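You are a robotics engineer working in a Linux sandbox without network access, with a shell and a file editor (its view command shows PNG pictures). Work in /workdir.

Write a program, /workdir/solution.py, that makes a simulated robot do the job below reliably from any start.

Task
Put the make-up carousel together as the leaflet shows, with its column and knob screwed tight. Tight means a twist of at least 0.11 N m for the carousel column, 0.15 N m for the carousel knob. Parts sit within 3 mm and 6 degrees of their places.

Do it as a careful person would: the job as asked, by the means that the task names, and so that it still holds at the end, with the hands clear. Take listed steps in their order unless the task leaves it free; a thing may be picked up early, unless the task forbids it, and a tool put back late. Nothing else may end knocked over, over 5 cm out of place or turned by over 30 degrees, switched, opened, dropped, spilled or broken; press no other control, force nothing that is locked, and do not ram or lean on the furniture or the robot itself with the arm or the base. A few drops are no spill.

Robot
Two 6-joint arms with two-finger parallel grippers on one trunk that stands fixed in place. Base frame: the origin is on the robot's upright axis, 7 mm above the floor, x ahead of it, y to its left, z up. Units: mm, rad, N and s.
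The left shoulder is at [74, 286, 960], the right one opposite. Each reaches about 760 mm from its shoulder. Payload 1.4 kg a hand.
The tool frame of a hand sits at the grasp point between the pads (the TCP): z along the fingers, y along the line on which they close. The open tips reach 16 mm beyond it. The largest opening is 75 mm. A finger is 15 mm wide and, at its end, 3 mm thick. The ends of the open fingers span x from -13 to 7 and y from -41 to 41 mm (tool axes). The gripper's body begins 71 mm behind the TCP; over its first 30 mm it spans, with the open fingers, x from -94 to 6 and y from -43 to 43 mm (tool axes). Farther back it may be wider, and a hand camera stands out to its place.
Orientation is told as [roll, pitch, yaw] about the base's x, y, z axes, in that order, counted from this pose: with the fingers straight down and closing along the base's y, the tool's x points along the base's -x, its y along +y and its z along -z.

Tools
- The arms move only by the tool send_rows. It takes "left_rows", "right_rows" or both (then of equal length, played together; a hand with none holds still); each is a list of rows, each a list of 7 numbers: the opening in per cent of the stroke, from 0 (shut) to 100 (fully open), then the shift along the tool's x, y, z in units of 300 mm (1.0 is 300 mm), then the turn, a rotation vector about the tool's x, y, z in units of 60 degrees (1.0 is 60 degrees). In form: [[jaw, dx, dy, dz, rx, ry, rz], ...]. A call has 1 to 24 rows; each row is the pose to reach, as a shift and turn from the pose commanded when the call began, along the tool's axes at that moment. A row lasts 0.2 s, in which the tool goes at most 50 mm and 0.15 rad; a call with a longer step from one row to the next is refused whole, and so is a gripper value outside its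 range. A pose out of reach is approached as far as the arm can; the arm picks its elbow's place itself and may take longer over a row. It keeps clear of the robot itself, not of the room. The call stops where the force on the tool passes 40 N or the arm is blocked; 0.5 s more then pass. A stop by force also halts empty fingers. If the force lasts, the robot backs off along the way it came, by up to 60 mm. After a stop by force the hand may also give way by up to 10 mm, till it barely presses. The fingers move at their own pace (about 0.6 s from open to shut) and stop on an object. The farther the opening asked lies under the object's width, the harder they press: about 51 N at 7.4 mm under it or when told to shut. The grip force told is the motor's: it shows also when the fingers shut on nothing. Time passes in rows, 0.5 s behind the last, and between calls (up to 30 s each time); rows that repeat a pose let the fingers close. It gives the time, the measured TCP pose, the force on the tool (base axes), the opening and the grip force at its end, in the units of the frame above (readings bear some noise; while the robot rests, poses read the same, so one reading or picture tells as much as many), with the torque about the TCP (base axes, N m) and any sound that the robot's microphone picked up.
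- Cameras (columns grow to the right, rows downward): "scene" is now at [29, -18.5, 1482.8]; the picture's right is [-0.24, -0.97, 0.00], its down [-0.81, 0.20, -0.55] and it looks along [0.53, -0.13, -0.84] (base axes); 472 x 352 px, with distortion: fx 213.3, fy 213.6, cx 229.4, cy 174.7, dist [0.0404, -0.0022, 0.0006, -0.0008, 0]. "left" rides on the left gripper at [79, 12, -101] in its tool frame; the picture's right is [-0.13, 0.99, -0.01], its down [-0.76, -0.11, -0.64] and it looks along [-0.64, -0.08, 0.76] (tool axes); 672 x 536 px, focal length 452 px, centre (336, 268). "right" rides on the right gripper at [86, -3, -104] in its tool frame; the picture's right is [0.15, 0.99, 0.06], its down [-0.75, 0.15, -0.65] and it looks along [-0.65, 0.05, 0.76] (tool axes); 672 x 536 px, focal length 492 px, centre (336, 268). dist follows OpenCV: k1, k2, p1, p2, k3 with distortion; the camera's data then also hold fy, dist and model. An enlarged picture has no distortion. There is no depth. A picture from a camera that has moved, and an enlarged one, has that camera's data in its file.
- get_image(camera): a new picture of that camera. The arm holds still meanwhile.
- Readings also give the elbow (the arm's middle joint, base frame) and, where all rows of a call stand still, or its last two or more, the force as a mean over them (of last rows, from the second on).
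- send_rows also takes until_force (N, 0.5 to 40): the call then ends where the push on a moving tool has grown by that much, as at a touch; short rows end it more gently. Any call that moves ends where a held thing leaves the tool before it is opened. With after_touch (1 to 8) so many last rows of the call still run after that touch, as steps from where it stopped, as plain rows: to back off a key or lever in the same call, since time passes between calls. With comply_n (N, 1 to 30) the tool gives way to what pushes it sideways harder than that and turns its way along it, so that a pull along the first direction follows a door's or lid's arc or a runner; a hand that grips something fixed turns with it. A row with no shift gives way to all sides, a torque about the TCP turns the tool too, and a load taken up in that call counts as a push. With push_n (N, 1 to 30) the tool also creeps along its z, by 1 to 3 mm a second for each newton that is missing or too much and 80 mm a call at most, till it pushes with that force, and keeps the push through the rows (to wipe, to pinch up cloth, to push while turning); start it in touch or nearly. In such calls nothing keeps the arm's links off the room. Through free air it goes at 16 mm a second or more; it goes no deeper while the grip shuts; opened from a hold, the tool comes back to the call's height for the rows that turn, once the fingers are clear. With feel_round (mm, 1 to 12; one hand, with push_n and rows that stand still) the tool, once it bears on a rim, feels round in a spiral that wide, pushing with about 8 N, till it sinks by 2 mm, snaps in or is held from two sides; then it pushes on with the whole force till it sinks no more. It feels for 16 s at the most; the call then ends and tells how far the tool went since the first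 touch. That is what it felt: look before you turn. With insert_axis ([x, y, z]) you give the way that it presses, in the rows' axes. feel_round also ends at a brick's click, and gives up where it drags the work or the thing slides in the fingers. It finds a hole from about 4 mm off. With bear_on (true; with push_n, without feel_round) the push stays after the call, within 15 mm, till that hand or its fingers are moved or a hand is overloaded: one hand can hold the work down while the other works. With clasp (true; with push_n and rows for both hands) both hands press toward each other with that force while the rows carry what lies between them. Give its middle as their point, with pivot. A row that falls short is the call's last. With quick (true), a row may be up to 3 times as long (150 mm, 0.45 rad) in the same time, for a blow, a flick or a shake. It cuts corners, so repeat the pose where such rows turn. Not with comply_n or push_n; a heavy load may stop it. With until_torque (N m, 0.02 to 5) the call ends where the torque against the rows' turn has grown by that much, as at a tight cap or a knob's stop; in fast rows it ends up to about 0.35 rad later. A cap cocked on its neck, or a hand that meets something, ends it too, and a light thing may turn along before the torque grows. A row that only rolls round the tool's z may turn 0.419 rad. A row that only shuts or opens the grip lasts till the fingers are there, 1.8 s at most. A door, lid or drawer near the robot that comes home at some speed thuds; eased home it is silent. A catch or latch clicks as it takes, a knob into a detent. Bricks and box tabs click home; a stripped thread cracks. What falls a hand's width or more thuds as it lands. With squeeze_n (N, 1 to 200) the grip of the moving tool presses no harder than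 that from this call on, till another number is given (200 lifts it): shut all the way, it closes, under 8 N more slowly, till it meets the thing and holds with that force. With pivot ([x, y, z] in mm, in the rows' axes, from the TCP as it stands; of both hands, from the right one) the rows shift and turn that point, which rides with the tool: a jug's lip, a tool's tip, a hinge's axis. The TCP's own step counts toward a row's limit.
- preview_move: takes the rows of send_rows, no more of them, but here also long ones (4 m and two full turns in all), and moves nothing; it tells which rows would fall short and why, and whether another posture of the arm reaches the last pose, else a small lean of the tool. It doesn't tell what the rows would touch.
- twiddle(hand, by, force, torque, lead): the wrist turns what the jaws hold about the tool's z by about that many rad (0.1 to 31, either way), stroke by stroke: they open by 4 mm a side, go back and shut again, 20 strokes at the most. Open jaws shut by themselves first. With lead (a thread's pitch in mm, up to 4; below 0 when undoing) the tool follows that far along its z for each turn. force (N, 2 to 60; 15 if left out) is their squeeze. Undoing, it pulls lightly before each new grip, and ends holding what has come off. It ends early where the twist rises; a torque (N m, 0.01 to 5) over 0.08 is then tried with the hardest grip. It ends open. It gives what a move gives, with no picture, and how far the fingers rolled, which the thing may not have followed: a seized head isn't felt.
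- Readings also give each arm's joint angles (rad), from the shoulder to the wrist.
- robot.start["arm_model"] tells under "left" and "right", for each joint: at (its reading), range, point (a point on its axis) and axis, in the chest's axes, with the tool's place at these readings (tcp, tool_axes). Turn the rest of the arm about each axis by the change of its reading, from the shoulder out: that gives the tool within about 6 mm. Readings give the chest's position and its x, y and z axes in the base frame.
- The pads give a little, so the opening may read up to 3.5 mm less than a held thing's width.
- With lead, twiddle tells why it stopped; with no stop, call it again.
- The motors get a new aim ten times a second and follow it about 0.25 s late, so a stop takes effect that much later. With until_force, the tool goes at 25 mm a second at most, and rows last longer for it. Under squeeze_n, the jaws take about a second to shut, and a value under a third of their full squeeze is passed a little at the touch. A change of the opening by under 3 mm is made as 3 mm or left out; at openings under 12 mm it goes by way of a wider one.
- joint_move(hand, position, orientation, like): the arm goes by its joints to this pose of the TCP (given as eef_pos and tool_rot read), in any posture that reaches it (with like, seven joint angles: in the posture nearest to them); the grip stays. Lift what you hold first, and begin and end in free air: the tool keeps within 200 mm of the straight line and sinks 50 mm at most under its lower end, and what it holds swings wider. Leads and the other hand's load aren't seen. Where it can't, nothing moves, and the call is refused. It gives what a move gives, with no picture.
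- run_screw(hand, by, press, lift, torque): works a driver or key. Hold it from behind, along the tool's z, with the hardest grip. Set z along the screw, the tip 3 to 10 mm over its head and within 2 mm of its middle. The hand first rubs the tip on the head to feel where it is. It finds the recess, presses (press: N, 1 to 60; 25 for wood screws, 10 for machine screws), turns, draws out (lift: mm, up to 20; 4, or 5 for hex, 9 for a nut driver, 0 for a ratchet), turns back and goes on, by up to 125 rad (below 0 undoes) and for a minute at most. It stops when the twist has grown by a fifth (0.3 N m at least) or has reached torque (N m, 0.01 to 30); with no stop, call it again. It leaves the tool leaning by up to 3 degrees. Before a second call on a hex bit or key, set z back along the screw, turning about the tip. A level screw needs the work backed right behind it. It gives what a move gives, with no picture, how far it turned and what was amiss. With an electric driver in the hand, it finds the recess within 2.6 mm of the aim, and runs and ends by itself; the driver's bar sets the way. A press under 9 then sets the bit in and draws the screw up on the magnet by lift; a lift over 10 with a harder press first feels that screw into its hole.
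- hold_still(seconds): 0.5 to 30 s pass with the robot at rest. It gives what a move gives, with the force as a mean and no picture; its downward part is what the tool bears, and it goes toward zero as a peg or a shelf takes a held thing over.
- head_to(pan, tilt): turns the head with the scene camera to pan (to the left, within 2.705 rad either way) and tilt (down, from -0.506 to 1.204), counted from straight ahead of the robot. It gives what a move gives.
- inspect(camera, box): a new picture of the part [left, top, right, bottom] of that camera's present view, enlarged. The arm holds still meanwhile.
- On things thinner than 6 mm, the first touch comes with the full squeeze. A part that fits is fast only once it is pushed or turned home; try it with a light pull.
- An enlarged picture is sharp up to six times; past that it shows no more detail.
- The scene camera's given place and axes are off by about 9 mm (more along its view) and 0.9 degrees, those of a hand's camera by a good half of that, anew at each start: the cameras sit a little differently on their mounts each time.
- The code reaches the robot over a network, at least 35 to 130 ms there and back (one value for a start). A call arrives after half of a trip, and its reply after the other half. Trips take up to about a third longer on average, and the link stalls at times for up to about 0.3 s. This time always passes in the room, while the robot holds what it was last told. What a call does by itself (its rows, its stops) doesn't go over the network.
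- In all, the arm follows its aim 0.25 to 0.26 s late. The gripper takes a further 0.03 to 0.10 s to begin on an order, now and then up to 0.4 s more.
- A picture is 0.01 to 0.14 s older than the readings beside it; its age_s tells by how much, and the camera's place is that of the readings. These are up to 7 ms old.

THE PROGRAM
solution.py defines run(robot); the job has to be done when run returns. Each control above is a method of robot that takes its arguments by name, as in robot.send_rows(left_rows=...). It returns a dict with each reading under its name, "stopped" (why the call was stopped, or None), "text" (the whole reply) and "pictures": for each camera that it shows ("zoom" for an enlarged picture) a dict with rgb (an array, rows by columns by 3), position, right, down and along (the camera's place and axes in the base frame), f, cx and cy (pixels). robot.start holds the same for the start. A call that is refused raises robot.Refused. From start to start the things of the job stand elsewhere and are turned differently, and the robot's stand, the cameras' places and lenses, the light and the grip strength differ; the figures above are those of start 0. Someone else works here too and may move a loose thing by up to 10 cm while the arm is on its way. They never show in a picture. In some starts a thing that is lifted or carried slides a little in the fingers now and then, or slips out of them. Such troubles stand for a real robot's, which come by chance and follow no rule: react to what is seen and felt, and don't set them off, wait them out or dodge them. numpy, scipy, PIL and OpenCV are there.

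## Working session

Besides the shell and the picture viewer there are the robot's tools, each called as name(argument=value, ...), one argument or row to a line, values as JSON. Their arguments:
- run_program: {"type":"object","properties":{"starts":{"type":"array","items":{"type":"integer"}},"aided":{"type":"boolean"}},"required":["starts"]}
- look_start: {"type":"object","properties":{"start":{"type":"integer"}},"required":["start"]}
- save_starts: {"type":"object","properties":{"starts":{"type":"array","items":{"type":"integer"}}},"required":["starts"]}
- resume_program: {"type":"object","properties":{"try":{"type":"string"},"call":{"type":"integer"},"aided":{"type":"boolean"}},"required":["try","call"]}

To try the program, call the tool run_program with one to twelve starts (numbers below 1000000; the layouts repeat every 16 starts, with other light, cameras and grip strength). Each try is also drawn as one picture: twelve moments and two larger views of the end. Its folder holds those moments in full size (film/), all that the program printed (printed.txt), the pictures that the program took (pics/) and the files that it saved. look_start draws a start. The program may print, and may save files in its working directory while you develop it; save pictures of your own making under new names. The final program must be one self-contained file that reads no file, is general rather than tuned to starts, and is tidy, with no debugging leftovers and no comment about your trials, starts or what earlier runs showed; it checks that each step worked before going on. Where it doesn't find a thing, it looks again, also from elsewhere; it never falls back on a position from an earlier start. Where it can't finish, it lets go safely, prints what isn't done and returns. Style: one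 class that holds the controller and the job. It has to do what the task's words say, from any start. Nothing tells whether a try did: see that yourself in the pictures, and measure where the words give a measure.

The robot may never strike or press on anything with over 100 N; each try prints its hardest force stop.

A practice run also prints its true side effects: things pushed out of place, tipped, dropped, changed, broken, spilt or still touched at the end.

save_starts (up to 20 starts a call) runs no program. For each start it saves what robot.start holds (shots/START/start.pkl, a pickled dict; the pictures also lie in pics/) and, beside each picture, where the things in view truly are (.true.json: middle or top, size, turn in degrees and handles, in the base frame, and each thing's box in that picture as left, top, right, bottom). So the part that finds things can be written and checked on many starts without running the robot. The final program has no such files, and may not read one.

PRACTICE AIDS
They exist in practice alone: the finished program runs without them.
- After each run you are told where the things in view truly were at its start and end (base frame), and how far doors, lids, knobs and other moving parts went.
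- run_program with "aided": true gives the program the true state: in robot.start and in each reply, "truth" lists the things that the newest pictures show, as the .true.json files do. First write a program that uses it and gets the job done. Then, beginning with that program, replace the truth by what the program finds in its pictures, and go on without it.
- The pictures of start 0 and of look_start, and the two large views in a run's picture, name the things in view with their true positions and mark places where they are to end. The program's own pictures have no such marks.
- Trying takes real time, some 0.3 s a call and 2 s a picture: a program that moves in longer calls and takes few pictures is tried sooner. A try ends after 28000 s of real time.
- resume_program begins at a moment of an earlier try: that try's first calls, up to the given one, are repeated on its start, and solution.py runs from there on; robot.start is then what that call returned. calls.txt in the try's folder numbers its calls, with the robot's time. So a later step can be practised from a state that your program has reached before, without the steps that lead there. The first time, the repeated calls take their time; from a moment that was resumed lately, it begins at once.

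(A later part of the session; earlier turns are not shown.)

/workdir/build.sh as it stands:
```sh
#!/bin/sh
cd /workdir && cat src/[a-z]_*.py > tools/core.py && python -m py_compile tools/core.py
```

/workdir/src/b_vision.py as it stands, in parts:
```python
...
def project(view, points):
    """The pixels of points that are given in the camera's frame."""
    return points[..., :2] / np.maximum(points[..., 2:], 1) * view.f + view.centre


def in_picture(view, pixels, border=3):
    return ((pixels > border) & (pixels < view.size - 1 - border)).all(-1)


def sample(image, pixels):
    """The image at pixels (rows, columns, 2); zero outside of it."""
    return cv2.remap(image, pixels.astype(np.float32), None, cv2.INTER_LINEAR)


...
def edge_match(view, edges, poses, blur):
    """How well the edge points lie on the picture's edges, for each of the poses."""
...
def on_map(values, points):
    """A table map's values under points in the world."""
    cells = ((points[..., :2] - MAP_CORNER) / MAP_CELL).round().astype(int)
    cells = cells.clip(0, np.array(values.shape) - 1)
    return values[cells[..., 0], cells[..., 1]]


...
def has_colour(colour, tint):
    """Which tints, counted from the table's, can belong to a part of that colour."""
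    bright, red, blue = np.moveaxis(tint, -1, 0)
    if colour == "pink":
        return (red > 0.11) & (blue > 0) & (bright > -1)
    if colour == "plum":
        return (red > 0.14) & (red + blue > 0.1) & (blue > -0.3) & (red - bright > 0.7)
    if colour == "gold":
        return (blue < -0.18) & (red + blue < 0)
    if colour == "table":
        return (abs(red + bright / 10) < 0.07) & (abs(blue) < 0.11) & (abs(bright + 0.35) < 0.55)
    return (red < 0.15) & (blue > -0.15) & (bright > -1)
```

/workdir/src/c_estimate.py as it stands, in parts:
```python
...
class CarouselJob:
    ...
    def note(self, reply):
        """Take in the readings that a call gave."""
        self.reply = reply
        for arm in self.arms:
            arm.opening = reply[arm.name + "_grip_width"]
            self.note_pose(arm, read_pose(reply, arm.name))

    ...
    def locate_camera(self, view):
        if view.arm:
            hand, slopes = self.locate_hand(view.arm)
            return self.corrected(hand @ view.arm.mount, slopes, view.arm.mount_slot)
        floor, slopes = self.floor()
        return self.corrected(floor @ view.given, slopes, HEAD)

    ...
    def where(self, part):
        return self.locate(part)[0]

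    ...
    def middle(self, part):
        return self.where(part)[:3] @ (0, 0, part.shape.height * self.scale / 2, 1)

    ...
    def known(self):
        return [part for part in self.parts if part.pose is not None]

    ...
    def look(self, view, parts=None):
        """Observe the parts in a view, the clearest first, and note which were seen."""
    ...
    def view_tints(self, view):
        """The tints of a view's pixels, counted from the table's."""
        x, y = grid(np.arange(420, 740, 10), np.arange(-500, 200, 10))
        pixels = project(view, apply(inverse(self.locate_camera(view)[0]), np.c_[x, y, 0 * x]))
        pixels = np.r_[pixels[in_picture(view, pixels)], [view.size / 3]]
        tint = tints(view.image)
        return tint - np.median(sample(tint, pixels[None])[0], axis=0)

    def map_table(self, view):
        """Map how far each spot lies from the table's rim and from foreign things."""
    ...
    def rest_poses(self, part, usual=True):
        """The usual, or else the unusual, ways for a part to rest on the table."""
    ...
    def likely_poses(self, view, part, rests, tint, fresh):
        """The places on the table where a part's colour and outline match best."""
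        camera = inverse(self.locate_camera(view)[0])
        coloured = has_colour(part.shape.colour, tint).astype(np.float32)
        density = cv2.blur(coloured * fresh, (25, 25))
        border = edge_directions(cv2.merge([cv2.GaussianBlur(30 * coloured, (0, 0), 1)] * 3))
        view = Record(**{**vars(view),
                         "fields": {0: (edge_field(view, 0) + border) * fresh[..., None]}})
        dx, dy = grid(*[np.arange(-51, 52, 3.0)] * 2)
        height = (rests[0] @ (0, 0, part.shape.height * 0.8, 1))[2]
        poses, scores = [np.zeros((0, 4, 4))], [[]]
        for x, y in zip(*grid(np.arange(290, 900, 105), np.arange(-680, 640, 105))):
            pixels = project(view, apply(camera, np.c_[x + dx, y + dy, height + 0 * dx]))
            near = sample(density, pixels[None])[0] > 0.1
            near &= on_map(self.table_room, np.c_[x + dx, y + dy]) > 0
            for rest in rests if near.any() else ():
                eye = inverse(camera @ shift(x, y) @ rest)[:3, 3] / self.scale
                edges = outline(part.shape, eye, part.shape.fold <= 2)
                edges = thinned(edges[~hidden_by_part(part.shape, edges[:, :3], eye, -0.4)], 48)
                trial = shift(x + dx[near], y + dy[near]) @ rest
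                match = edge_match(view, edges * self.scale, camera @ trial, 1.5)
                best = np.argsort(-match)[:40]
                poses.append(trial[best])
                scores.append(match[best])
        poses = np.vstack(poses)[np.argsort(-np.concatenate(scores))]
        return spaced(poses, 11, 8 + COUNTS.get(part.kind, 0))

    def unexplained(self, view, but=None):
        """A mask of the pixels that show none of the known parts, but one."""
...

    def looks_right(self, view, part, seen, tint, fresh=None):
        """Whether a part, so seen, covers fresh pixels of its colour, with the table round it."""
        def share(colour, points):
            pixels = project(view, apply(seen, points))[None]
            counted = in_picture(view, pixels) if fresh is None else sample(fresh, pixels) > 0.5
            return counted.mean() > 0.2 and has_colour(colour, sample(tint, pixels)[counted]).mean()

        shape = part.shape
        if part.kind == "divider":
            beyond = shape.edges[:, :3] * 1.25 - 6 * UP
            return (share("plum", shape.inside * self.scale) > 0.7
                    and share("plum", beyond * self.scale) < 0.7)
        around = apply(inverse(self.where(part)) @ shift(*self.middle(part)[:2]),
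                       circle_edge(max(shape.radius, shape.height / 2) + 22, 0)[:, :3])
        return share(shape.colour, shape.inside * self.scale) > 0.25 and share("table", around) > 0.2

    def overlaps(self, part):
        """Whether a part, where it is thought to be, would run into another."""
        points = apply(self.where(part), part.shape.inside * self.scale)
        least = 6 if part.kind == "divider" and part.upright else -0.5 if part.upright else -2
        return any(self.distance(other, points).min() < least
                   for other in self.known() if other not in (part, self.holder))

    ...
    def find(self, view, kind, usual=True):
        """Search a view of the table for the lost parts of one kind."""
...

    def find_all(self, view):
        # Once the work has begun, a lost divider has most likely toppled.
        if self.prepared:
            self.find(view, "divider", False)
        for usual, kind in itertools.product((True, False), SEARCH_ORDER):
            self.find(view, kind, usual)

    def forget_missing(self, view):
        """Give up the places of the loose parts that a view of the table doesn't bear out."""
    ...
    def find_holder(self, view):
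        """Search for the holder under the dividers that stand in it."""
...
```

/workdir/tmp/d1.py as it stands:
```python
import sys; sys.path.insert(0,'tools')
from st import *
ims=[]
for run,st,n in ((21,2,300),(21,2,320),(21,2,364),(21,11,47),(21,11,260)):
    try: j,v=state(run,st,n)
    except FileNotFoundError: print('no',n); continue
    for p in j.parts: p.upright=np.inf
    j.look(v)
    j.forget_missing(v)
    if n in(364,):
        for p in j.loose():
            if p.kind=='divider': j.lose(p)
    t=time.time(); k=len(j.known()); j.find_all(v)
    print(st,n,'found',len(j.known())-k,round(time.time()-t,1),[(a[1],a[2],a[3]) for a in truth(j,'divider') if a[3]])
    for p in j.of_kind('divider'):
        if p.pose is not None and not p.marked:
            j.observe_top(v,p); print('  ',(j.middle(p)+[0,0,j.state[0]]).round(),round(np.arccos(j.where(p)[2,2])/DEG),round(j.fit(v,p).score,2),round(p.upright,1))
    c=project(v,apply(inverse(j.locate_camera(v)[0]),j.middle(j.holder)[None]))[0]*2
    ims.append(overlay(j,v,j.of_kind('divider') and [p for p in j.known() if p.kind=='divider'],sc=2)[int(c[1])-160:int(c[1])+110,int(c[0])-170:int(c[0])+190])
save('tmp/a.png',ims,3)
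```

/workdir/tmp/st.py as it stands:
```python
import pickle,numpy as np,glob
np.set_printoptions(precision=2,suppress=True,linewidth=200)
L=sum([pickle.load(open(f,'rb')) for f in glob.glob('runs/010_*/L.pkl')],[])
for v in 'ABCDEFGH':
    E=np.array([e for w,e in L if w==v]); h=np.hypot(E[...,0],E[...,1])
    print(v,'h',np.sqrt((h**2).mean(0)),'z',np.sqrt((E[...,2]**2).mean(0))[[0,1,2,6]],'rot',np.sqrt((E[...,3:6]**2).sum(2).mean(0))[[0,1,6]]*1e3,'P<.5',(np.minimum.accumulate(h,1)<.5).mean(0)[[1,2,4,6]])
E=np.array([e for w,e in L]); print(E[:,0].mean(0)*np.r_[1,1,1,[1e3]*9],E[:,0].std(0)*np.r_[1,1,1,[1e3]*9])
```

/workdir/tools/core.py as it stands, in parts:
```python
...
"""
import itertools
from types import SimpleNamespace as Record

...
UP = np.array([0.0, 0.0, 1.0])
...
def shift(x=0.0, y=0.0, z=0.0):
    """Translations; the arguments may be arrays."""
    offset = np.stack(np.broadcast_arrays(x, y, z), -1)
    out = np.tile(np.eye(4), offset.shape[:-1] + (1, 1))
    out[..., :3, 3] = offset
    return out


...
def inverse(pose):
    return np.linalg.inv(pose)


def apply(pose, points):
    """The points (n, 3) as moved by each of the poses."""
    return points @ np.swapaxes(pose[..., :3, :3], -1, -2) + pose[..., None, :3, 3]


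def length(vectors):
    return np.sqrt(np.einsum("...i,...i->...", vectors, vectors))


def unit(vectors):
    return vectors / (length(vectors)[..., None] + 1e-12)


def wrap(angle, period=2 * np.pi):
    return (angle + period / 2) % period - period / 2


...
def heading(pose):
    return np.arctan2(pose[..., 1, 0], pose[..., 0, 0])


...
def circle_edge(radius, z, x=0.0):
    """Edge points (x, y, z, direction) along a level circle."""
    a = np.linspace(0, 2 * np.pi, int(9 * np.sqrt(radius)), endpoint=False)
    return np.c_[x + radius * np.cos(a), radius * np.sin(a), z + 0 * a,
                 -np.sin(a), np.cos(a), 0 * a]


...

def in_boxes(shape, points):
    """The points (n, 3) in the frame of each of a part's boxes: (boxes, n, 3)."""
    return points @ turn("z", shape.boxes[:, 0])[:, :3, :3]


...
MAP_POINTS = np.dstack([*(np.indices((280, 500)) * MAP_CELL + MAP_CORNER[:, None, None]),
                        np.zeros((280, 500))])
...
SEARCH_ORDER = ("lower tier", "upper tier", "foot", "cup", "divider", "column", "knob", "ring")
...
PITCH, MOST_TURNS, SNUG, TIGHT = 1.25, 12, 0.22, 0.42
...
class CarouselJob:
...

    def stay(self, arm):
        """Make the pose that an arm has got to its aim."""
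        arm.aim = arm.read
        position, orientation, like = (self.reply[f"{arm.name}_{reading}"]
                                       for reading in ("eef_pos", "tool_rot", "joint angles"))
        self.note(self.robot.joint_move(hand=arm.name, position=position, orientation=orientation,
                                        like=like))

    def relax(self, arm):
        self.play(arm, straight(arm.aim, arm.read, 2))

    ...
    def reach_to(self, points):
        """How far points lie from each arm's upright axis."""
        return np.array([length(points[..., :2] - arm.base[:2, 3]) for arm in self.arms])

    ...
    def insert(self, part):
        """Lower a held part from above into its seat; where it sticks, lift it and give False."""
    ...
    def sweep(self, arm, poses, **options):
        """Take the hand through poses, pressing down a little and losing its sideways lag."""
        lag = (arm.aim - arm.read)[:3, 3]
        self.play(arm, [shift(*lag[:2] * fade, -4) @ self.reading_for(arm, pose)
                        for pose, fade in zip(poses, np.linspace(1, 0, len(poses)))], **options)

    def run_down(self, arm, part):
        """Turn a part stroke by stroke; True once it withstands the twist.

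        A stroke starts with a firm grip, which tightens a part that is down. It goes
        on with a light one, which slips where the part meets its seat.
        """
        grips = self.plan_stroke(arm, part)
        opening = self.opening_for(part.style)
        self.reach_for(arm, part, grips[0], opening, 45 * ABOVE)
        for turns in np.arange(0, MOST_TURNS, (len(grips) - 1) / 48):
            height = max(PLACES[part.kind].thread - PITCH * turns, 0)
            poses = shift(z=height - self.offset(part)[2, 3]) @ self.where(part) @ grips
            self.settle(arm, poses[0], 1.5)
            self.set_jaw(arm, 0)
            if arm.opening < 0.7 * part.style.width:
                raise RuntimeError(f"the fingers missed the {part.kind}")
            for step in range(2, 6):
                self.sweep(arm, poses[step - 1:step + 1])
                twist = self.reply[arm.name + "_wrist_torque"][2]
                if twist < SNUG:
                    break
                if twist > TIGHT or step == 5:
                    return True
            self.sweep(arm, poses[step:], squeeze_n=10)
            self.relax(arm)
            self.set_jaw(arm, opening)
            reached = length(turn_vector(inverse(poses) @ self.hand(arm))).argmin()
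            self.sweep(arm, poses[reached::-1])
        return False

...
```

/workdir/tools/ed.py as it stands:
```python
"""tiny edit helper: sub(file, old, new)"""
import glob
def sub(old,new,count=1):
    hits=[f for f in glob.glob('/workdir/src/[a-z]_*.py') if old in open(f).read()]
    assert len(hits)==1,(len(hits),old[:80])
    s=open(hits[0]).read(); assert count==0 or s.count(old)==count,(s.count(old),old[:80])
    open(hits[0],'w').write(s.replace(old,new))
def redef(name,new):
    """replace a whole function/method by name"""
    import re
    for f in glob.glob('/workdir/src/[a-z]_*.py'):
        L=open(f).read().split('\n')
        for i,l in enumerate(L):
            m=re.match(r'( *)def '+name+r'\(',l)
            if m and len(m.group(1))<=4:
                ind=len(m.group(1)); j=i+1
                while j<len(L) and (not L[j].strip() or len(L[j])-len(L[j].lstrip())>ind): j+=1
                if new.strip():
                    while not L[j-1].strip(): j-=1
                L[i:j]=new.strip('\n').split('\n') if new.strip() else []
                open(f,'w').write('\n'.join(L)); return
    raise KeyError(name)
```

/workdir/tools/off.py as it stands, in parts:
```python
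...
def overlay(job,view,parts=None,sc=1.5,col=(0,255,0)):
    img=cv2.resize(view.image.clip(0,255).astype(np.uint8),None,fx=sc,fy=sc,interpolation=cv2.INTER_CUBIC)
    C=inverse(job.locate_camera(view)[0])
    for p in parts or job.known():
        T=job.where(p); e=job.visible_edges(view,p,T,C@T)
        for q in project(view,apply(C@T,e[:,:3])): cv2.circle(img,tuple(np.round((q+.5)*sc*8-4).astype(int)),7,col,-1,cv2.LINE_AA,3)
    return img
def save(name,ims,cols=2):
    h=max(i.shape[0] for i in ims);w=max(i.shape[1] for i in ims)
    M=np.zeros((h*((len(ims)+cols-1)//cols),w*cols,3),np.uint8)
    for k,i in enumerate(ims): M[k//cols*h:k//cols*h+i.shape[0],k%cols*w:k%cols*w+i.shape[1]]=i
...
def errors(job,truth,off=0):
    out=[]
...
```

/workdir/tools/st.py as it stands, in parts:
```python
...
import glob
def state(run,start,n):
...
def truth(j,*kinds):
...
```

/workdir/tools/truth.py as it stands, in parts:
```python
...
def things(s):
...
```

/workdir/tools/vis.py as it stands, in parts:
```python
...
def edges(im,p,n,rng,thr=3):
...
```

```bash
cd /workdir && cat > tmp/d2.py <<'E'
import sys; sys.path.insert(0,'tools')
from st import *
import json
from truth import things
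for s in range(16):
    T=things(s)
    D=[t for t in T if t['name']=='carousel divider']
    if s==0: print(D[0], [t['name'] for t in T])
    c=np.array([t['centre'] for t in D]); yaw=np.array([t.get('yaw',0) for t in D])
    a=np.angle(np.exp(2j*yaw*DEG).sum())/2
    n=np.array([-np.sin(a),np.cos(a)]); u=np.array([np.cos(a),np.sin(a)])
    d=(c[:,:2]-c[:,:2].mean(0))@n; e=(c[:,:2]-c[:,:2].mean(0))@u; o=np.argsort(d)
    print(s,len(D),c.mean(0).round(),round(a/DEG),'gaps',np.diff(d[o]).round(),'along',e[o].round(),'yaw',wrap(yaw[o]-a/DEG,180).round(),[t.get('tilt') for t in D if t.get('tilt')])
E
python tmp/d2.py 2>&1 | cut -c1-330
```

```text
{'name': 'carousel divider', 'centre': [396.0, -267.0, 769.0], 'size': [75.0, 3.0, 54.0], 'yaw': 165.0, 'tilt': 0, 'foot_top_z': [742.0, 795.0]} ['ball ring', 'brush cup', 'brush cup', 'brush cup', 'carousel column', 'carousel divider', 'carousel divider', 'carousel divider', 'carousel divider', 'carousel divider', 'carousel div
0 6 [ 387. -364.  769.] -17 gaps [25. 50. 22. 27. 55.] along [  6.   5.   6.   1.   2. -20.] yaw [-5.  4. -4.  4. -2.  2.] []
1 6 [ 425. -485.  771.] 20 gaps [35. 66. 22. 36. 37.] along [ 1.  1. -1. -2. -0.  2.] yaw [10. -7.  5. -2. -2. -2.] []
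2 6 [ 420. -402.  775.] -32 gaps [30. 32. 40. 26. 29.] along [  6. -19.  12.  17. -18.   2.] yaw [ -3.  -2.   8.  15. -11.  -5.] []
3 6 [ 367. -286.  778.] -1 gaps [35. 58. 26. 25. 21.] along [ 6.  2. -6. -8. 10. -4.] yaw [-7.  4. -4.  4.  2.  1.] []
4 6 [ 499. -248.  764.] 20 gaps [30. 40. 29. 29. 40.] along [  2. -13.   7.   9.   2.  -7.] yaw [-3. -4. -2.  3.  6.  1.] []
5 6 [ 447. -199.  773.] 6 gaps [17. 49. 20. 23. 45.] along [ -9.  12. -11.   9.  -7.   5.] yaw [ 2.  3. -4.  3. -8.  3.] []
6 6 [ 442. -284.  767.] -3 gaps [27. 60. 23. 49. 37.] along [-6. -9. -6. -2.  3. 20.] yaw [-2. -2.  1. -2.  5.  0.] []
7 6 [ 426. -381.  776.] -10 gaps [50. 35. 21. 22. 48.] along [-1. -3. -3.  3. -3.  7.] yaw [-3.  1.  0. -3.  8. -3.] []
8 6 [ 480. -308.  767.] 13 gaps [24. 36. 62. 31. 31.] along [  8.  13.   5.  -9. -11.  -5.] yaw [ 2. -3. -5. -1. -3. 10.] []
9 6 [ 410. -361.  770.] 25 gaps [36. 25. 35. 47. 33.] along [ 21.  -1.   3.   4. -14. -12.] yaw [-17.   4.  -2.  -2.   4.  11.] []
10 6 [ 530. -303.  769.] 4 gaps [21. 53. 47. 23. 20.] along [  1. -15. -19. -12.  34.  11.] yaw [-4. -3. -3.  5.  9. -4.] []
11 5 [ 508. -292.  775.] 15 gaps [22. 17. 42. 46.] along [ 12.  10.  -4. -22.   3.] yaw [-5.  4.  2. -3.  4.] []
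12 6 [ 424. -386.  768.] -5 gaps [46. 21. 19. 36. 45.] along [-0.  2. -0.  4. -5. -1.] yaw [ 0.  4. -1. -6.  1.  0.] []
13 6 [ 352. -342.  777.] -5 gaps [46. 24. 21. 33. 51.] along [  6. -15.   5.   6.  -3.   2.] yaw [ 1.  6.  1. -6. -4.  1.] []
14 6 [ 518. -181.  761.] 31 gaps [20. 36. 51. 31. 28.] along [  4.  -2.  -5. -21.  11.  14.] yaw [ 1. -6. -0. -0.  4.  1.] []
15 6 [ 406. -369.  780.] -18 gaps [19. 56. 17. 56. 19.] along [  0. -13.  -7.   1.  15.   4.] yaw [-1.  4.  1.  3. -6. -1.] []
```

```bash
cd /workdir && cat > tmp/d3.py <<'E'
import sys; sys.path.insert(0,'tools')
from st import *
import glob
ns=sorted(int(f[-8:-4]) for f in glob.glob('runs/021_start11/v*.pkl')); print(ns[:24])
ims=[]
for n in ns[:15]:
    j,v=state(21,11,n)
    if n==ns[0] or n==47:
        for t in j.truth:
            if 'divider' in t['name']: print(t['centre'],t['yaw'],t['tilt'],t['size'])
    if j.holder.pose is None: continue
    c=project(v,apply(inverse(j.locate_camera(v)[0]),j.middle(j.holder)[None]))[0]
    if in_picture(v,c,20):
        sc=3 if not v.arm else 2
        im=overlay(j,v,[p for p in j.known() if p.kind=='divider'],sc=sc); c=c*sc
        im=np.pad(im,((300,300),(300,300),(0,0)))[int(c[1])+50:int(c[1])+500,int(c[0])+50:int(c[0])+550]; ims.append(im); print(n)
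save('tmp/a.png',ims[-6:],3)
E
python tmp/d3.py 2>&1 | cut -c1-200 | tail -32
```

```text
[9, 11, 13, 16, 18, 21, 24, 28, 30, 33, 35, 38, 40, 47, 50, 53, 57, 60, 67, 69, 72, 76, 78, 85]
[491.0, -220.0, 775.0] 19.0 0 [72.0, 3.0, 52.0]
[479.0, -271.0, 775.0] -168.0 0 [72.0, 3.0, 52.0]
[508.0, -307.0, 775.0] -163.0 0 [72.0, 3.0, 52.0]
[526.0, -320.0, 775.0] -161.0 0 [72.0, 3.0, 52.0]
[534.0, -341.0, 775.0] -170.0 0 [72.0, 3.0, 52.0]
11
16
18
28
30
33
35
38
[491.0, -220.0, 775.0] 19.0 0 [72.0, 3.0, 52.0]
[479.0, -271.0, 775.0] -168.0 0 [72.0, 3.0, 52.0]
[508.0, -307.0, 775.0] -163.0 0 [72.0, 3.0, 52.0]
[534.0, -341.0, 775.0] -170.0 0 [72.0, 3.0, 52.0]
47
```

View /workdir/tmp/a.png

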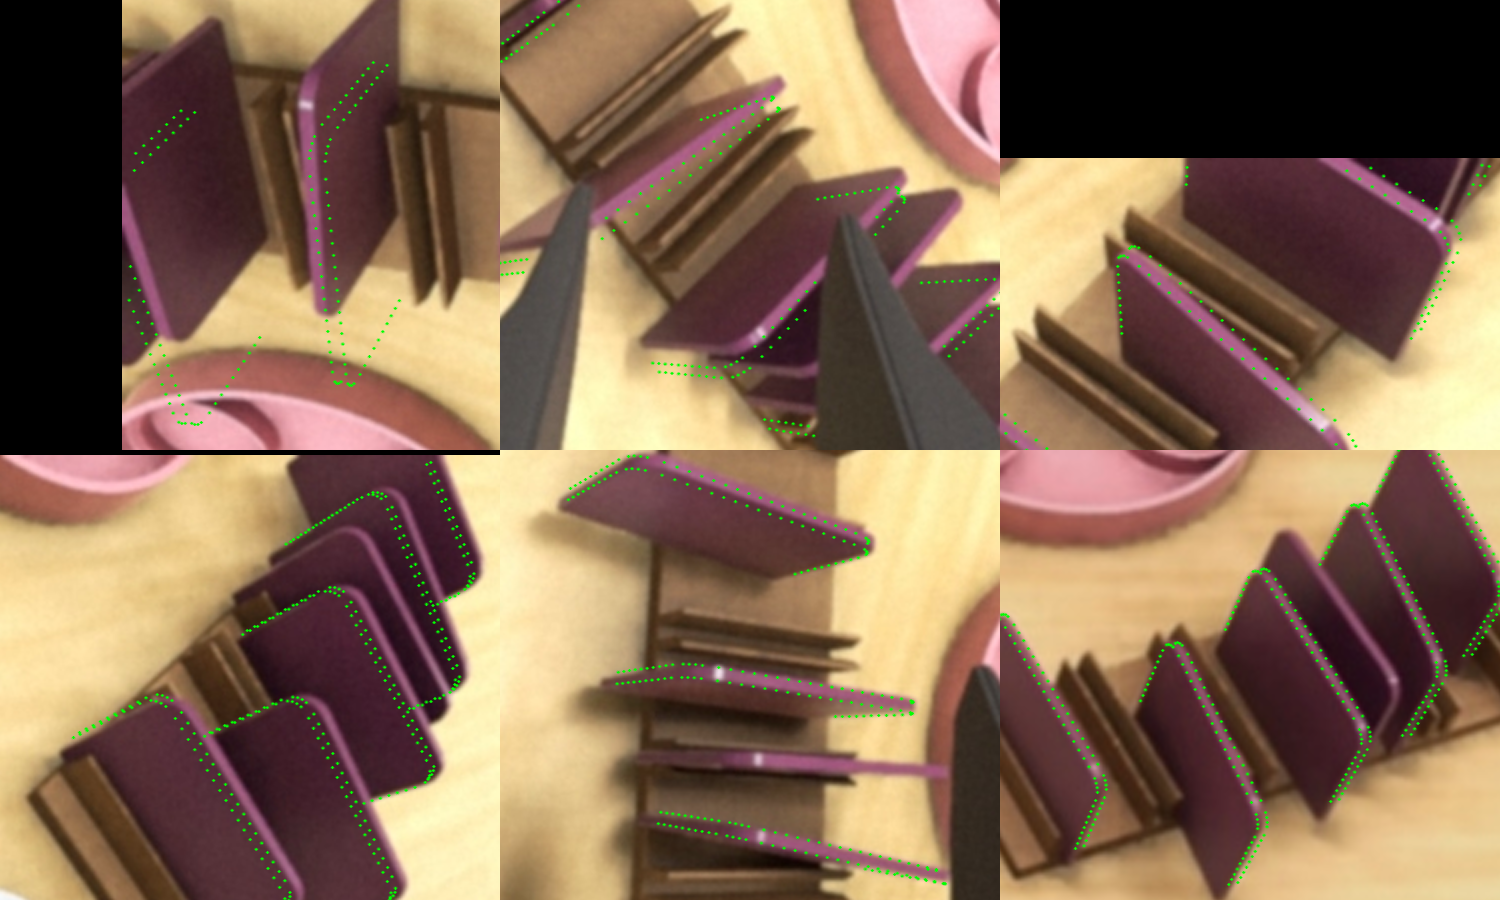

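```bash
cd /workdir && cat > tmp/d4.py <<'E'
import sys; sys.path.insert(0,'tools')
from st import *
j,v=state(21,11,47)
for p in j.parts: p.upright=np.inf
j.mishaps=0
j.look(v)
print([(j.middle(p).round(),p.seen) for p in j.known() if p.kind=='divider'])
lost=[p for p in j.parts if p.pose is None][0]
tint,fresh=j.view_tints(v),j.unexplained(v,j.holder)
poses=j.likely_poses(v,lost,j.rest_poses(lost),tint,fresh)
for pose in poses:
    j.put(lost,pose,(3,3,.6,.03,.03,.12)); f=j.fit(v,lost,sighted=True)
    px=project(v,apply(f.pose,lost.shape.inside*j.scale))[None]; c=sample(fresh,px)>.5
    print(pose[:2,3],round(heading(pose)/DEG),j.overlaps(lost),round(f.score,2),len(f.edges),c.mean().round(2),has_colour('plum',sample(tint,px)[c]).mean().round(2),j.looks_right(v,lost,f.pose,tint,fresh))
    lost.pose=None
E
python tmp/d4.py 2>&1 | cut -c1-300 | tail -22
```

```text
[(array([ 533., -336.,   34.]), True), (array([ 506., -302.,   34.]), True), (array([ 477., -266.,   34.]), True), (array([ 565., -364.,   34.]), True), (array([ 489., -215.,   34.]), True)]
[485. 367.] 135 False 0.41 92 1.0 0.13 False
[ 866. -725.] 125 False 0.58 80 1.0 0.03 False
[ 854. -692.] 60 False 0.41 82 1.0 0.02 False
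[ 830. -116.] 170 False 0.34 83 1.0 0.15 False
[422. 367.] 15 False 0.14 82 1.0 0.1 False
[434. 364.] 175 False 0.24 82 1.0 0.0 False
[ 452. -185.] 20 True 0.46 82 0.98 0.0 False
[ 842. -119.] 170 False 0.29 83 1.0 0.25 False
[ 863. -683.] 60 False 0.36 92 1.0 0.02 False
[ 818. -116.] 170 False 0.32 82 1.0 0.12 False
[794. -74.] 95 False 0.34 92 1.0 0.0 False
[ 440. -188.] 15 False 0.42 82 1.0 0.0 False
[ 860. -122.] 170 False 0.26 81 1.0 0.63 False
[ 860. -713.] 120 False 0.5 80 1.0 0.03 False
```

```bash
cd /workdir && cat > tmp/e5.py <<'E'
import sys; sys.path.insert(0,'tools')
from ed import *
sub('''                match = edge_match(view, edges * self.scale, camera @ trial, 1.5)
                best =''','''                covered = sample(coloured, project(view, apply(camera @ trial, inside))).mean(1)
                match = edge_match(view, edges * self.scale, camera @ trial, 1.5)
                match *= np.minimum(covered / COLOURED.get(part.kind, 0.25), 1) ** 2
                best =''')
sub('''        height = (rests[0] @ (0, 0, part.shape.height * 0.8, 1))[2]
''','''        height = (rests[0] @ (0, 0, part.shape.height * 0.8, 1))[2]
        inside = part.shape.inside[:20] * self.scale
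''')
sub('''            return (share("plum", shape.inside * self.scale) > 0.7
                    and share("plum", beyond * self.scale) < 0.7)
        around = apply(inverse(self.where(part)) @ shift(*self.middle(part)[:2]),
                       circle_edge(max(shape.radius, shape.height / 2) + 22, 0)[:, :3])
        return share(shape.colour, shape.inside * self.scale) > 0.25 and share("table", around) > 0.2''','''            return (share("plum", shape.inside * self.scale) > 0.7
                    and share("plum", beyond * self.scale) < 0.7)
        around = apply(inverse(self.where(part)) @ shift(*self.middle(part)[:2]),
                       circle_edge(max(shape.radius, shape.height / 2) + 22, 0)[:, :3])
        return share(shape.colour, shape.inside * self.scale) > 0.25 and share("table", around) > 0.2''')
sub('COLOURED.get(part.kind, 0.25)','(0.8 if part.kind == "divider" else 0.25)')
E
python tmp/e5.py && ./build.sh && python tmp/d4.py 2>&1 | cut -c1-300 | tail -14
```

```text
[854. -86.] 55 False 0.26 82 1.0 0.77 True
[854. -74.] 25 False 0.25 82 1.0 0.73 True
[ 470. -206.] 20 False 0.41 82 0.02 0.0 False
[ 851. -101.] 145 False 0.28 82 1.0 0.63 False
[ 494. -266.] 20 True 0.55 68 0.03 0.5 False
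[866. -89.] 105 False 0.21 82 1.0 0.83 True
[866. -68.] 20 False 0.19 89 1.0 0.77 True
[ 863. -107.] 150 False 0.21 86 1.0 0.78 True
[ 530. -314.] 10 False 0.68 68 0.17 1.0 False
[ 470. -233.] 20 False 0.47 74 0.65 0.56 False
[ 479. -272.] 15 True 0.63 73 0.0 nan False
[ 482. -230.] 15 False 0.32 78 0.15 0.67 False
[ 503. -356.] 110 True 0.2 68 0.45 0.52 False
[866. 109.] 5 False 0.38 82 1.0 0.63 False
```

```bash
cd /workdir && cat > tmp/e6.py <<'E'
import sys; sys.path.insert(0,'tools')
from ed import *
sub('return counted.mean() > 0.2 and','return counted.mean() > 0.1 and')
sub('''            near &= on_map(self.table_room, np.c_[x + dx, y + dy]) > 0
''','''            near &= (on_map(self.table_room, spots) > 0) & (self.reach_to(spots).min(0) < 790)
''')
sub('''            pixels = project(view, apply(camera, np.c_[x + dx, y + dy, height + 0 * dx]))
            near = sample(density, pixels[None])[0] > 0.1
''','''            spots = np.c_[x + dx, y + dy, height + 0 * dx]
            near = sample(density, project(view, apply(camera, spots))[None])[0] > 0.1
''')
redef('find_all','''
    def find_all(self, view):
        # After a mishap, a lost divider may well have toppled.
        if self.mishaps % 2:
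            self.find(view, "divider", False)
        for usual, kind in itertools.product((True, False), SEARCH_ORDER):
            self.find(view, kind, usual)
''')
E
python tmp/e6.py && ./build.sh && cat > tools/t6.py <<'E'
"""first survey from scratch on recorded table views: t6.py run:start ..."""
import sys; sys.path.insert(0,'/workdir/tools')
from st import *
from multiprocessing import Pool
def one(a):
    run,st=map(int,a.split(':'))
    n=min(int(f[-8:-4]) for f in glob.glob(f'/workdir/runs/{run:03d}_start{st}/v*.pkl'))
    j,v=state(run,st,n); j.mishaps=0; j.prepared=False
    for p in j.parts: p.upright=0; p.style=None
    assert not j.known()
    t=time.time(); j.table_room=j.free_room=np.full(MAP_POINTS.shape[:2],999.); j.map_table(v); j.find_all(v); j.find_holder(v)
    ks=[p for p in j.known() if p is not j.holder]
    E=errors(j,j.truth); E=errors(j,j.truth,np.nanmedian(E,0)); E=E-np.nanmedian(E,0)
    bad=[(p.kind,j.middle(p).round().tolist(),int(e)) for p,e in zip(j.parts,length(E)) if e>12 and p is not j.holder]
    return f"{a} {time.time()-t:.0f}s lost {[p.kind for p in j.parts if p.pose is None]} unmarked {[p.kind for p in ks if not p.marked]} bad {bad}"
if __name__=='__main__':
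    with Pool(2) as P:
        for r in P.imap(one,sys.argv[1:]): print(r[:260],flush=True)
E
python tools/t6.py 21:0 21:1 21:2 21:3 21:4 21:5 21:6 21:7 21:8 21:9 21:10 21:11 22:12 22:13 22:14 22:15 20:23 2>&1 | tail -20
```

```text
multiprocessing.pool.RemoteTraceback: 
"""
Traceback (most recent call last):
  File "/workdir/tools/t6.py", line 7, in one
    n=min(int(f[-8:-4]) for f in glob.glob(f'/workdir/runs/{run:03d}_start{st}/v*.pkl'))
ValueError: min() iterable argument is empty
"""

The above exception was the direct cause of the following exception:

Traceback (most recent call last):
  File "/workdir/tools/t6.py", line 18, in <module>
    for r in P.imap(one,sys.argv[1:]): print(r[:260],flush=True)
             ~~~~~~^^^^^^^^^^^^^^^^^^
ValueError: min() iterable argument is empty
```

```bash
cd /workdir && for d in runs/02*; do echo -n "${d##*/}:$(ls $d | grep -c '^v0009') "; done; echo
```

```text
020_start10:0 020_start11:0 020_start23:0 021_start0:1 021_start1:1 021_start10:1 021_start11:1 021_start2:1 021_start3:1 021_start4:1 021_start5:1 021_start6:1 021_start7:1 021_start8:1 021_start9:1 022_start0:1 022_start12:1 022_start13:1 022_start14:1 022_start15:1 022_start2:1 022_start3:1 022_start4:1 022_start5:1 022_start6:1 022_start7:1 022_start8:1 023_start14:1 
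```

```bash
cd /workdir && python tools/t6.py 21:0 21:1 21:2 21:3 21:4 21:5 21:6 21:7 21:8 21:9 21:10 21:11 22:12 22:13 22:14 22:15 2>&1 | tail -20
```

```text
21:0 4s lost [] unmarked [] bad []
21:1 3s lost [] unmarked [] bad []
21:2 3s lost [] unmarked [] bad []
21:3 4s lost [] unmarked [] bad [('lower tier', [601.0, 290.0, 24.0], 12), ('cup', [446.0, 364.0, 30.0], 13)]
21:4 4s lost [] unmarked [] bad []
21:5 4s lost [] unmarked [] bad []
21:6 4s lost [] unmarked [] bad []
21:7 4s lost [] unmarked [] bad []
21:8 4s lost [] unmarked [] bad []
21:9 3s lost [] unmarked [] bad []
21:10 4s lost [] unmarked [] bad []
21:11 4s lost [] unmarked [] bad [('divider', [571.0, -359.0, 35.0], 45)]
22:12 4s lost [] unmarked [] bad []
22:13 3s lost [] unmarked [] bad []
22:14 4s lost [] unmarked [] bad []
22:15 5s lost [] unmarked ['divider'] bad []
```

```bash
cd /workdir && cat > tmp/d4.py <<'E'
import sys; sys.path.insert(0,'tools')
from st import *
j,v=state(22,15,9)
for p in j.parts: p.upright=np.inf
j.mishaps=0
j.table_room=j.free_room=np.full(MAP_POINTS.shape[:2],999.); j.map_table(v)
for k in SEARCH_ORDER: j.find(v,k)
print([(j.middle(p).round(),round(heading(p.pose)/DEG)) for p in j.known() if p.kind=='divider']); print(truth(j,'divider'))
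lost=[p for p in j.parts if p.pose is None][0]
tint,fresh=j.view_tints(v),j.unexplained(v,j.holder)
poses=j.likely_poses(v,lost,j.rest_poses(lost),tint,fresh)
for pose in poses:
    j.put(lost,pose,(3,3,.6,.03,.03,.12)); f=j.fit(v,lost,sighted=True)
    if f:
        px=project(v,apply(f.pose,lost.shape.inside*j.scale))[None]; c=sample(fresh,px)>.5
        print(pose[:2,3],round(heading(pose)/DEG),j.overlaps(lost),round(f.score,2),len(f.edges),c.mean().round(2),has_colour('plum',sample(tint,px)[c]).mean().round(2),j.looks_right(v,lost,f.pose,tint,fresh))
    lost.pose=None
c=project(v,apply(inverse(j.locate_camera(v)[0]),np.array([[406,-369,30.]])))[0]*4
save('tmp/a.png',[overlay(j,v,sc=4)[int(c[1])-250:int(c[1])+250,int(c[0])-400:int(c[0])+400]],1)
E
python tmp/d4.py 2>&1 | cut -c1-400 | grep -v -i -E "warn|ret = " | tail -17
```

```text
[(array([ 384., -450.,   33.]), 161), (array([ 413., -362.,   33.]), 165), (array([ 400., -376.,   33.]), 163), (array([ 376., -428.,   33.]), 165), (array([ 429., -288.,   33.]), 162)]
[('div', [435.0, -290.0, 780.0], -19.0, 0), ('div', [440.0, -312.0, 780.0], 156.0, 0), ('div', [409.0, -361.0, 780.0], 165.0, 0), ('div', [396.0, -375.0, 780.0], 163.0, 0), ('div', [373.0, -426.0, 780.0], 166.0, 0), ('div', [380.0, -448.0, 780.0], -19.0, 0)]
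[ 452. -320.] 155 False 0.64 82 1.0 0.33 False
[ 440. -311.] 155 False 0.67 82 1.0 0.28 False
[821. 103.] 55 False 0.32 82 1.0 0.73 True
[776. -68.] 155 False 0.46 82 1.0 0.53 False
[788. -80.] 135 False 0.4 82 1.0 0.47 False
[821.  91.] 90 False 0.22 83 1.0 0.53 False
[ 428. -308.] 150 False 0.57 82 1.0 0.23 False
[740. -74.] 30 False 0.41 82 1.0 0.53 False
[ 437. -299.] 135 True 0.56 79 1.0 0.25 False
[ 464. -329.] 150 False 0.38 82 0.92 0.58 False
[770. -89.] 105 False 0.33 82 1.0 0.37 False
[734. -86.] 70 False 0.31 82 1.0 0.47 False
[ 452. -308.] 175 False 0.54 82 1.0 0.27 False
[809.  94.] 70 False 0.23 82 1.0 0.47 False
```

View /workdir/tmp/a.png

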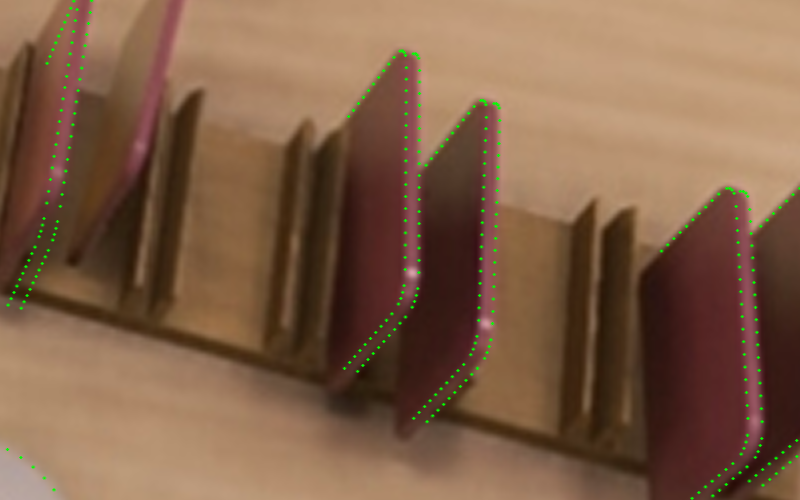

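```bash
cd /workdir && cat > tmp/e7.py <<'E'
import sys; sys.path.insert(0,'tools')
from ed import *
sub('''def in_boxes(shape, points):''','''def coloured_points(shape, eye):
    """Points that show an eye a part's colour; seen aslant, a divider's face is a mirror."""
    if shape.colour == "plum" and abs(unit(eye)[1]) < 0.3:
        return shape.inside * (0.8, 0, 0) + shape.height * UP
    return shape.inside


def in_boxes(shape, points):''')
sub('''        inside = part.shape.inside[:20] * self.scale
''','')
sub('''                covered = sample(coloured, project(view, apply(camera @ trial, inside))).mean(1)
''','''                points = apply(camera @ trial, coloured_points(part.shape, eye)[:20] * self.scale)
                covered = sample(coloured, project(view, points)).mean(1)
''')
redef('looks_right','''
    def looks_right(self, view, part, seen, tint, fresh=None):
        """Whether a part, so seen, covers fresh pixels of its colour, with the table round it."""
        def share(colour, points):
            pixels = project(view, apply(seen, points))[None]
            counted = in_picture(view, pixels) if fresh is None else sample(fresh, pixels) > 0.5
            return counted.mean() > 0.1 and has_colour(colour, sample(tint, pixels)[counted]).mean()

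        shape = part.shape
        covered = share(shape.colour, coloured_points(shape, inverse(seen)[:3, 3]) * self.scale)
        if part.kind == "divider":
            return covered > 0.7 and share("plum", shape.edges[:, :3] * 1.25 - 6 * UP) < 0.7
        around = apply(inverse(self.where(part)) @ shift(*self.middle(part)[:2]),
                       circle_edge(max(shape.radius, shape.height / 2) + 22, 0)[:, :3])
        return covered > 0.25 and share("table", around) > 0.2
''')
# stay tolerates a refusal
redef('stay','''
    def stay(self, arm):
        """Make the pose that an arm has got to its aim."""
        arm.aim = arm.read
        position, orientation, like = (self.reply[f"{arm.name}_{reading}"]
                                       for reading in ("eef_pos", "tool_rot", "joint angles"))
        with contextlib.suppress(self.robot.Refused):
            self.note(self.robot.joint_move(hand=arm.name, position=position,
                                            orientation=orientation, like=like))
''')
sub('import itertools\n','import contextlib\nimport itertools\n')
sub('''            for step in range(2, 6):
                self.sweep(arm, poses[step - 1:step + 1])
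                twist = self.reply[arm.name + "_wrist_torque"][2]
                if twist < SNUG:
                    break
''','''            for step in range(1, 6):
                self.sweep(arm, poses[[step, step]])
                twist = self.reply[arm.name + "_wrist_torque"][2]
                if twist < SNUG and step > 1:
                    break
''')
E
python tmp/e7.py && ./build.sh && python tools/t6.py 21:0 21:1 21:2 21:3 21:4 21:5 21:6 21:7 21:8 21:9 21:10 21:11 22:12 22:13 22:14 22:15 2>&1 | grep -v "lost \[\] unmarked \[\] bad \[\]"; sed -i 's/for p in j.parts: p.upright=np.inf/j.mishaps=1\n    for p in j.parts: p.upright=np.inf/' tmp/d1.py; python tmp/d1.py | cut -c1-200
```

```text
21:3 4s lost [] unmarked [] bad [('lower tier', [600.0, 290.0, 24.0], 12), ('cup', [446.0, 364.0, 30.0], 13)]
21:11 4s lost [] unmarked [] bad [('divider', [572.0, -359.0, 35.0], 45)]
2 300 found 3 7.1 [([450.0, -383.0, 766.0], 148.0, 90), ([422.0, -415.0, 765.0], 148.0, 58), ([383.0, -424.0, 766.0], 147.0, 90)]
   [ 448. -391.  765.] 90 0.66 4.4
   [ 385. -435.  760.] 79 0.54 0.5
   [ 338. -462.  777.] 17 0.37 0.4
2 320 found 2 3.3 [([450.0, -383.0, 766.0], 148.0, 90), ([422.0, -415.0, 765.0], 148.0, 58), ([383.0, -424.0, 766.0], 147.0, 90)]
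   [ 381. -432.  765.] 92 0.67 2.3
   [ 346. -467.  777.] 162 0.39 3.0
2 364 found 2 7.0 [([450.0, -383.0, 766.0], 148.0, 90), ([422.0, -415.0, 765.0], 148.0, 58), ([383.0, -424.0, 766.0], 147.0, 90)]
   [ 448. -391.  766.] 90 0.65 5.0
   [ 381. -433.  765.] 92 0.66 1.6
11 47 found 1 1.5 []
   [ 488. -220.  764.] 117 0.67 2.3
11 260 found 2 2.5 [([512.0, -324.0, 775.0], -162.0, 5), ([530.0, -348.0, 765.0], -162.0, 90), ([559.0, -364.0, 773.0], -162.0, 30)]
   [ 556. -359.  778.] 29 0.78 3.5
   [ 531. -355.  774.] 52 0.55 1.9
```

View /workdir/tmp/a.png

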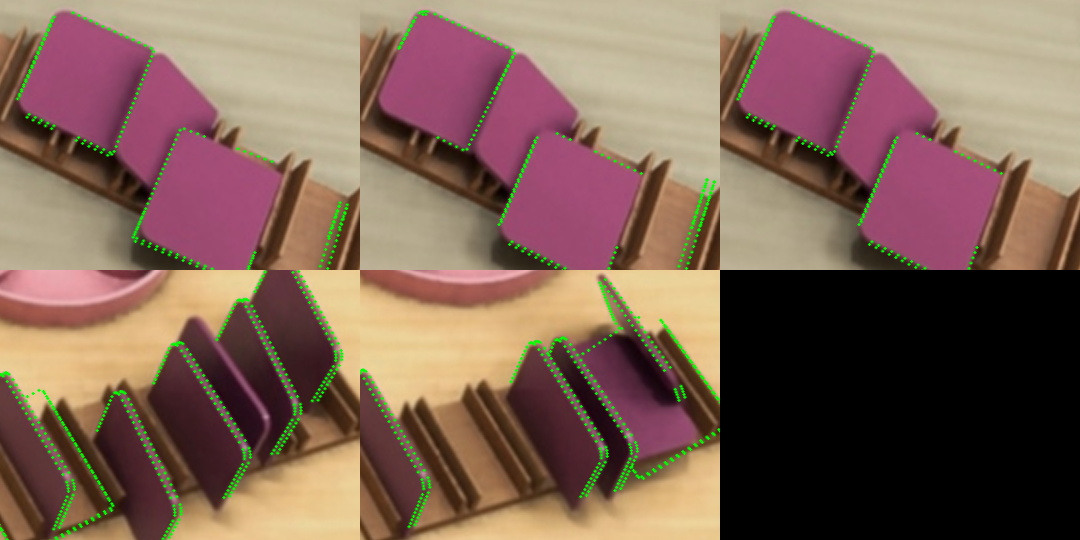

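```bash
cd /workdir && cat > tmp/d5.py <<'E'
import sys; sys.path.insert(0,'tools')
from st import *
for run,st in [(21,s) for s in range(12)]+[(22,s) for s in (12,13,15)]:
    ns=sorted(int(f[-8:-4]) for f in glob.glob(f'runs/{run:03d}_start{st}/v*.pkl'))
    for n in ns[3:]:
        j,v=state(run,st,n)
        if v.size[0]>1000: break
    j.look(v); tint=j.view_tints(v); C=inverse(j.locate_camera(v)[0]); out=[]
    for p in j.known():
        if p.kind=='divider':
            S=C@j.where(p); t=sample(tint,project(v,apply(S,coloured_points(p.shape,inverse(S)[:3,3])*j.scale))[None])[0]
            out.append(np.r_[abs(unit(inverse(S)[:3,3])[1]),np.percentile(t,25,axis=0)])
    out=np.array(out); k=out[:,3].argmin()
    px=project(v,apply(C@j.where(j.holder),j.holder.shape.inside*j.scale))[None]; f=sample(j.unexplained(v,j.holder),px)[0]>.5
    h=sample(tint,px)[0][f]
    print(st,'worst plum (facing,bright,red,blue)',out[k],'minred %.2f'%out[:,2].min(),'| holder blue 50/90%',np.percentile(h[:,2],(50,90)),'red',np.percentile(h[:,1],(50,90)))
E
python tmp/d5.py 2>&1 | cut -c1-200 | tail -16
```

```text
0 worst plum (facing,bright,red,blue) [ 0.31 -1.37  0.23  0.1 ] minred 0.23 | holder blue 50/90% [-0.19 -0.15] red [0.19 0.33]
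1 worst plum (facing,bright,red,blue) [ 0.57 -1.85  0.51  0.24] minred 0.49 | holder blue 50/90% [-0.42 -0.17] red [0.39 0.43]
2 worst plum (facing,bright,red,blue) [ 0.01 -0.68  0.43  0.31] minred 0.43 | holder blue 50/90% [-0.13 -0.08] red [0.26 0.45]
3 worst plum (facing,bright,red,blue) [ 0.33 -1.47  0.32 -0.14] minred 0.21 | holder blue 50/90% [-0.38 -0.26] red [0.15 0.23]
4 worst plum (facing,bright,red,blue) [ 0.42 -1.75  0.34  0.37] minred 0.34 | holder blue 50/90% [-0.15  0.03] red [0.25 0.33]
5 worst plum (facing,bright,red,blue) [ 0.37 -1.48  0.29  0.07] minred 0.29 | holder blue 50/90% [-0.39 -0.27] red [0.19 0.31]
6 worst plum (facing,bright,red,blue) [ 0.32 -1.57  0.31 -0.02] minred 0.28 | holder blue 50/90% [-0.07 -0.05] red [0.11 0.13]
7 worst plum (facing,bright,red,blue) [ 0.36 -1.54  0.35  0.15] minred 0.29 | holder blue 50/90% [-0.22 -0.19] red [0.18 0.24]
8 worst plum (facing,bright,red,blue) [ 0.39 -1.62  0.34  0.29] minred 0.34 | holder blue 50/90% [0.09 0.12] red [0.21 0.35]
9 worst plum (facing,bright,red,blue) [ 0.55 -1.7   0.36  0.04] minred 0.32 | holder blue 50/90% [-0.11  0.02] red [0.55 0.56]
10 worst plum (facing,bright,red,blue) [ 0.36 -1.4   0.45  0.31] minred 0.35 | holder blue 50/90% [-0.09 -0.04] red [0.23 0.34]
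11 worst plum (facing,bright,red,blue) [ 0.39 -1.31  0.31  0.2 ] minred 0.31 | holder blue 50/90% [-0.09 -0.05] red [0.23 0.36]
12 worst plum (facing,bright,red,blue) [ 0.48 -1.39  0.26  0.05] minred 0.22 | holder blue 50/90% [-0.24 -0.12] red [0.1  0.19]
13 worst plum (facing,bright,red,blue) [ 0.31 -1.67  0.37  0.03] minred 0.37 | holder blue 50/90% [-0.22 -0.07] red [0.22 0.35]
15 worst plum (facing,bright,red,blue) [ 0.34 -1.59  0.21  0.02] minred 0.21 | holder blue 50/90% [-0.17 -0.11] red [0.1 0.2]
```

```bash
cd /workdir && sed -i 's/abs(unit(eye)\[1\]) < 0.3:/abs(unit(eye)[1]) < 0.6:/' src/a_geometry.py && ./build.sh && sed -i "s/,'| holder blue.*$/,'min r-b %.2f'%(out[:,2]-out[:,1]).min(),'holder90 %.2f'%np.percentile(h[:,2],90))/" tmp/d5.py && python tmp/d5.py 2>&1 | cut -c1-200 | sed 's/worst plum (facing,bright,red,blue)//' | tail -16
```

```text
0  [ 0.28 -0.6   0.26  0.3 ] minred 0.26 min r-b 0.84 holder90 -0.15
1  [ 0.63 -1.53  0.57  0.37] minred 0.46 min r-b 1.25 holder90 -0.17
2  [ 0.01 -0.68  0.43  0.31] minred 0.43 min r-b 1.11 holder90 -0.08
3  [ 0.35 -0.64  0.28  0.13] minred 0.28 min r-b 0.91 holder90 -0.26
4  [ 0.43 -0.71  0.3   0.45] minred 0.30 min r-b 1.01 holder90 0.03
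5  [ 0.21 -0.73  0.35  0.3 ] minred 0.31 min r-b 1.04 holder90 -0.27
6  [ 0.2  -0.71  0.38  0.36] minred 0.37 min r-b 1.10 holder90 -0.05
7  [ 0.41 -0.46  0.33  0.36] minred 0.33 min r-b 0.78 holder90 -0.19
8  [ 0.56 -0.67  0.3   0.44] minred 0.30 min r-b 0.97 holder90 0.12
9  [ 0.52 -0.7   0.27  0.26] minred 0.27 min r-b 0.97 holder90 0.02
10  [ 0.4  -0.68  0.32  0.41] minred 0.32 min r-b 1.00 holder90 -0.04
11  [ 0.48 -0.67  0.25  0.32] minred 0.25 min r-b 0.93 holder90 -0.05
12  [ 0.48 -0.58  0.26  0.31] minred 0.26 min r-b 0.84 holder90 -0.12
13  [ 0.47 -0.74  0.41  0.34] minred 0.41 min r-b 1.15 holder90 -0.07
15  [ 0.34 -0.51  0.25  0.22] minred 0.25 min r-b 0.75 holder90 -0.11
```

```bash
cd /workdir && cat > tmp/e8.py <<'E'
import sys; sys.path.insert(0,'tools')
from ed import *
sub('return (red > 0.14) & (red + blue > 0.1) & (blue > -0.3) & (red - bright > 0.7)','return (red > 0.14) & (blue > 0.06) & (red - bright > 0.6)')
sub('''        density = cv2.blur(coloured * fresh, (25, 25))
''','''        density, grown = cv2.blur(coloured * fresh, (25, 25)), cv2.dilate(coloured, np.ones((3, 3)))
''')
sub('[None])[0] > 0.1\n','[None])[0] > 0.06\n')
sub('covered = sample(coloured, project(view, points)).mean(1)','covered = sample(grown, project(view, points)).mean(1)')
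sub('return covered > 0.7 and','return covered > 0.65 and')
E
python tmp/e8.py && ./build.sh && python tools/t6.py 21:0 21:1 21:2 21:3 21:4 21:5 21:6 21:7 21:8 21:9 21:10 21:11 22:12 22:13 22:14 22:15 2>&1 | grep -v "lost \[\] unmarked \[\] bad \[\]"; python tmp/d1.py | cut -c1-200
```

```text
21:1 5s lost [] unmarked ['divider'] bad []
21:3 4s lost [] unmarked [] bad [('lower tier', [601.0, 290.0, 24.0], 12), ('cup', [446.0, 364.0, 30.0], 13)]
21:4 5s lost [] unmarked [] bad [('divider', [480.0, -265.0, 32.0], 34)]
21:11 6s lost ['divider'] unmarked [] bad [('divider', [571.0, -358.0, 35.0], 45)]
2 300 found 3 5.8 [([450.0, -383.0, 766.0], 148.0, 90), ([422.0, -415.0, 765.0], 148.0, 58), ([383.0, -424.0, 766.0], 147.0, 90)]
   [ 448. -391.  766.] 90 0.66 4.3
   [ 387. -437.  767.] 94 0.54 7.4
   [ 787. -266.  779.] 167 0.34 0.4
2 320 found 1 3.9 [([450.0, -383.0, 766.0], 148.0, 90), ([422.0, -415.0, 765.0], 148.0, 58), ([383.0, -424.0, 766.0], 147.0, 90)]
   [ 381. -432.  765.] 92 0.66 2.6
2 364 found 3 4.2 [([450.0, -383.0, 766.0], 148.0, 90), ([422.0, -415.0, 765.0], 148.0, 58), ([383.0, -424.0, 766.0], 147.0, 90)]
   [ 448. -391.  766.] 90 0.66 5.2
   [ 381. -433.  765.] 92 0.66 2.0
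   [ 822. -251.  776.] 155 0.42 2.8
11 47 found 1 1.5 []
11 260 found 2 2.0 [([512.0, -324.0, 775.0], -162.0, 5), ([530.0, -348.0, 765.0], -162.0, 90), ([559.0, -364.0, 773.0], -162.0, 30)]
   [ 565. -362.  774.] 144 0.63 2.9
   [ 521. -352.  781.] 127 0.57 1.3
```

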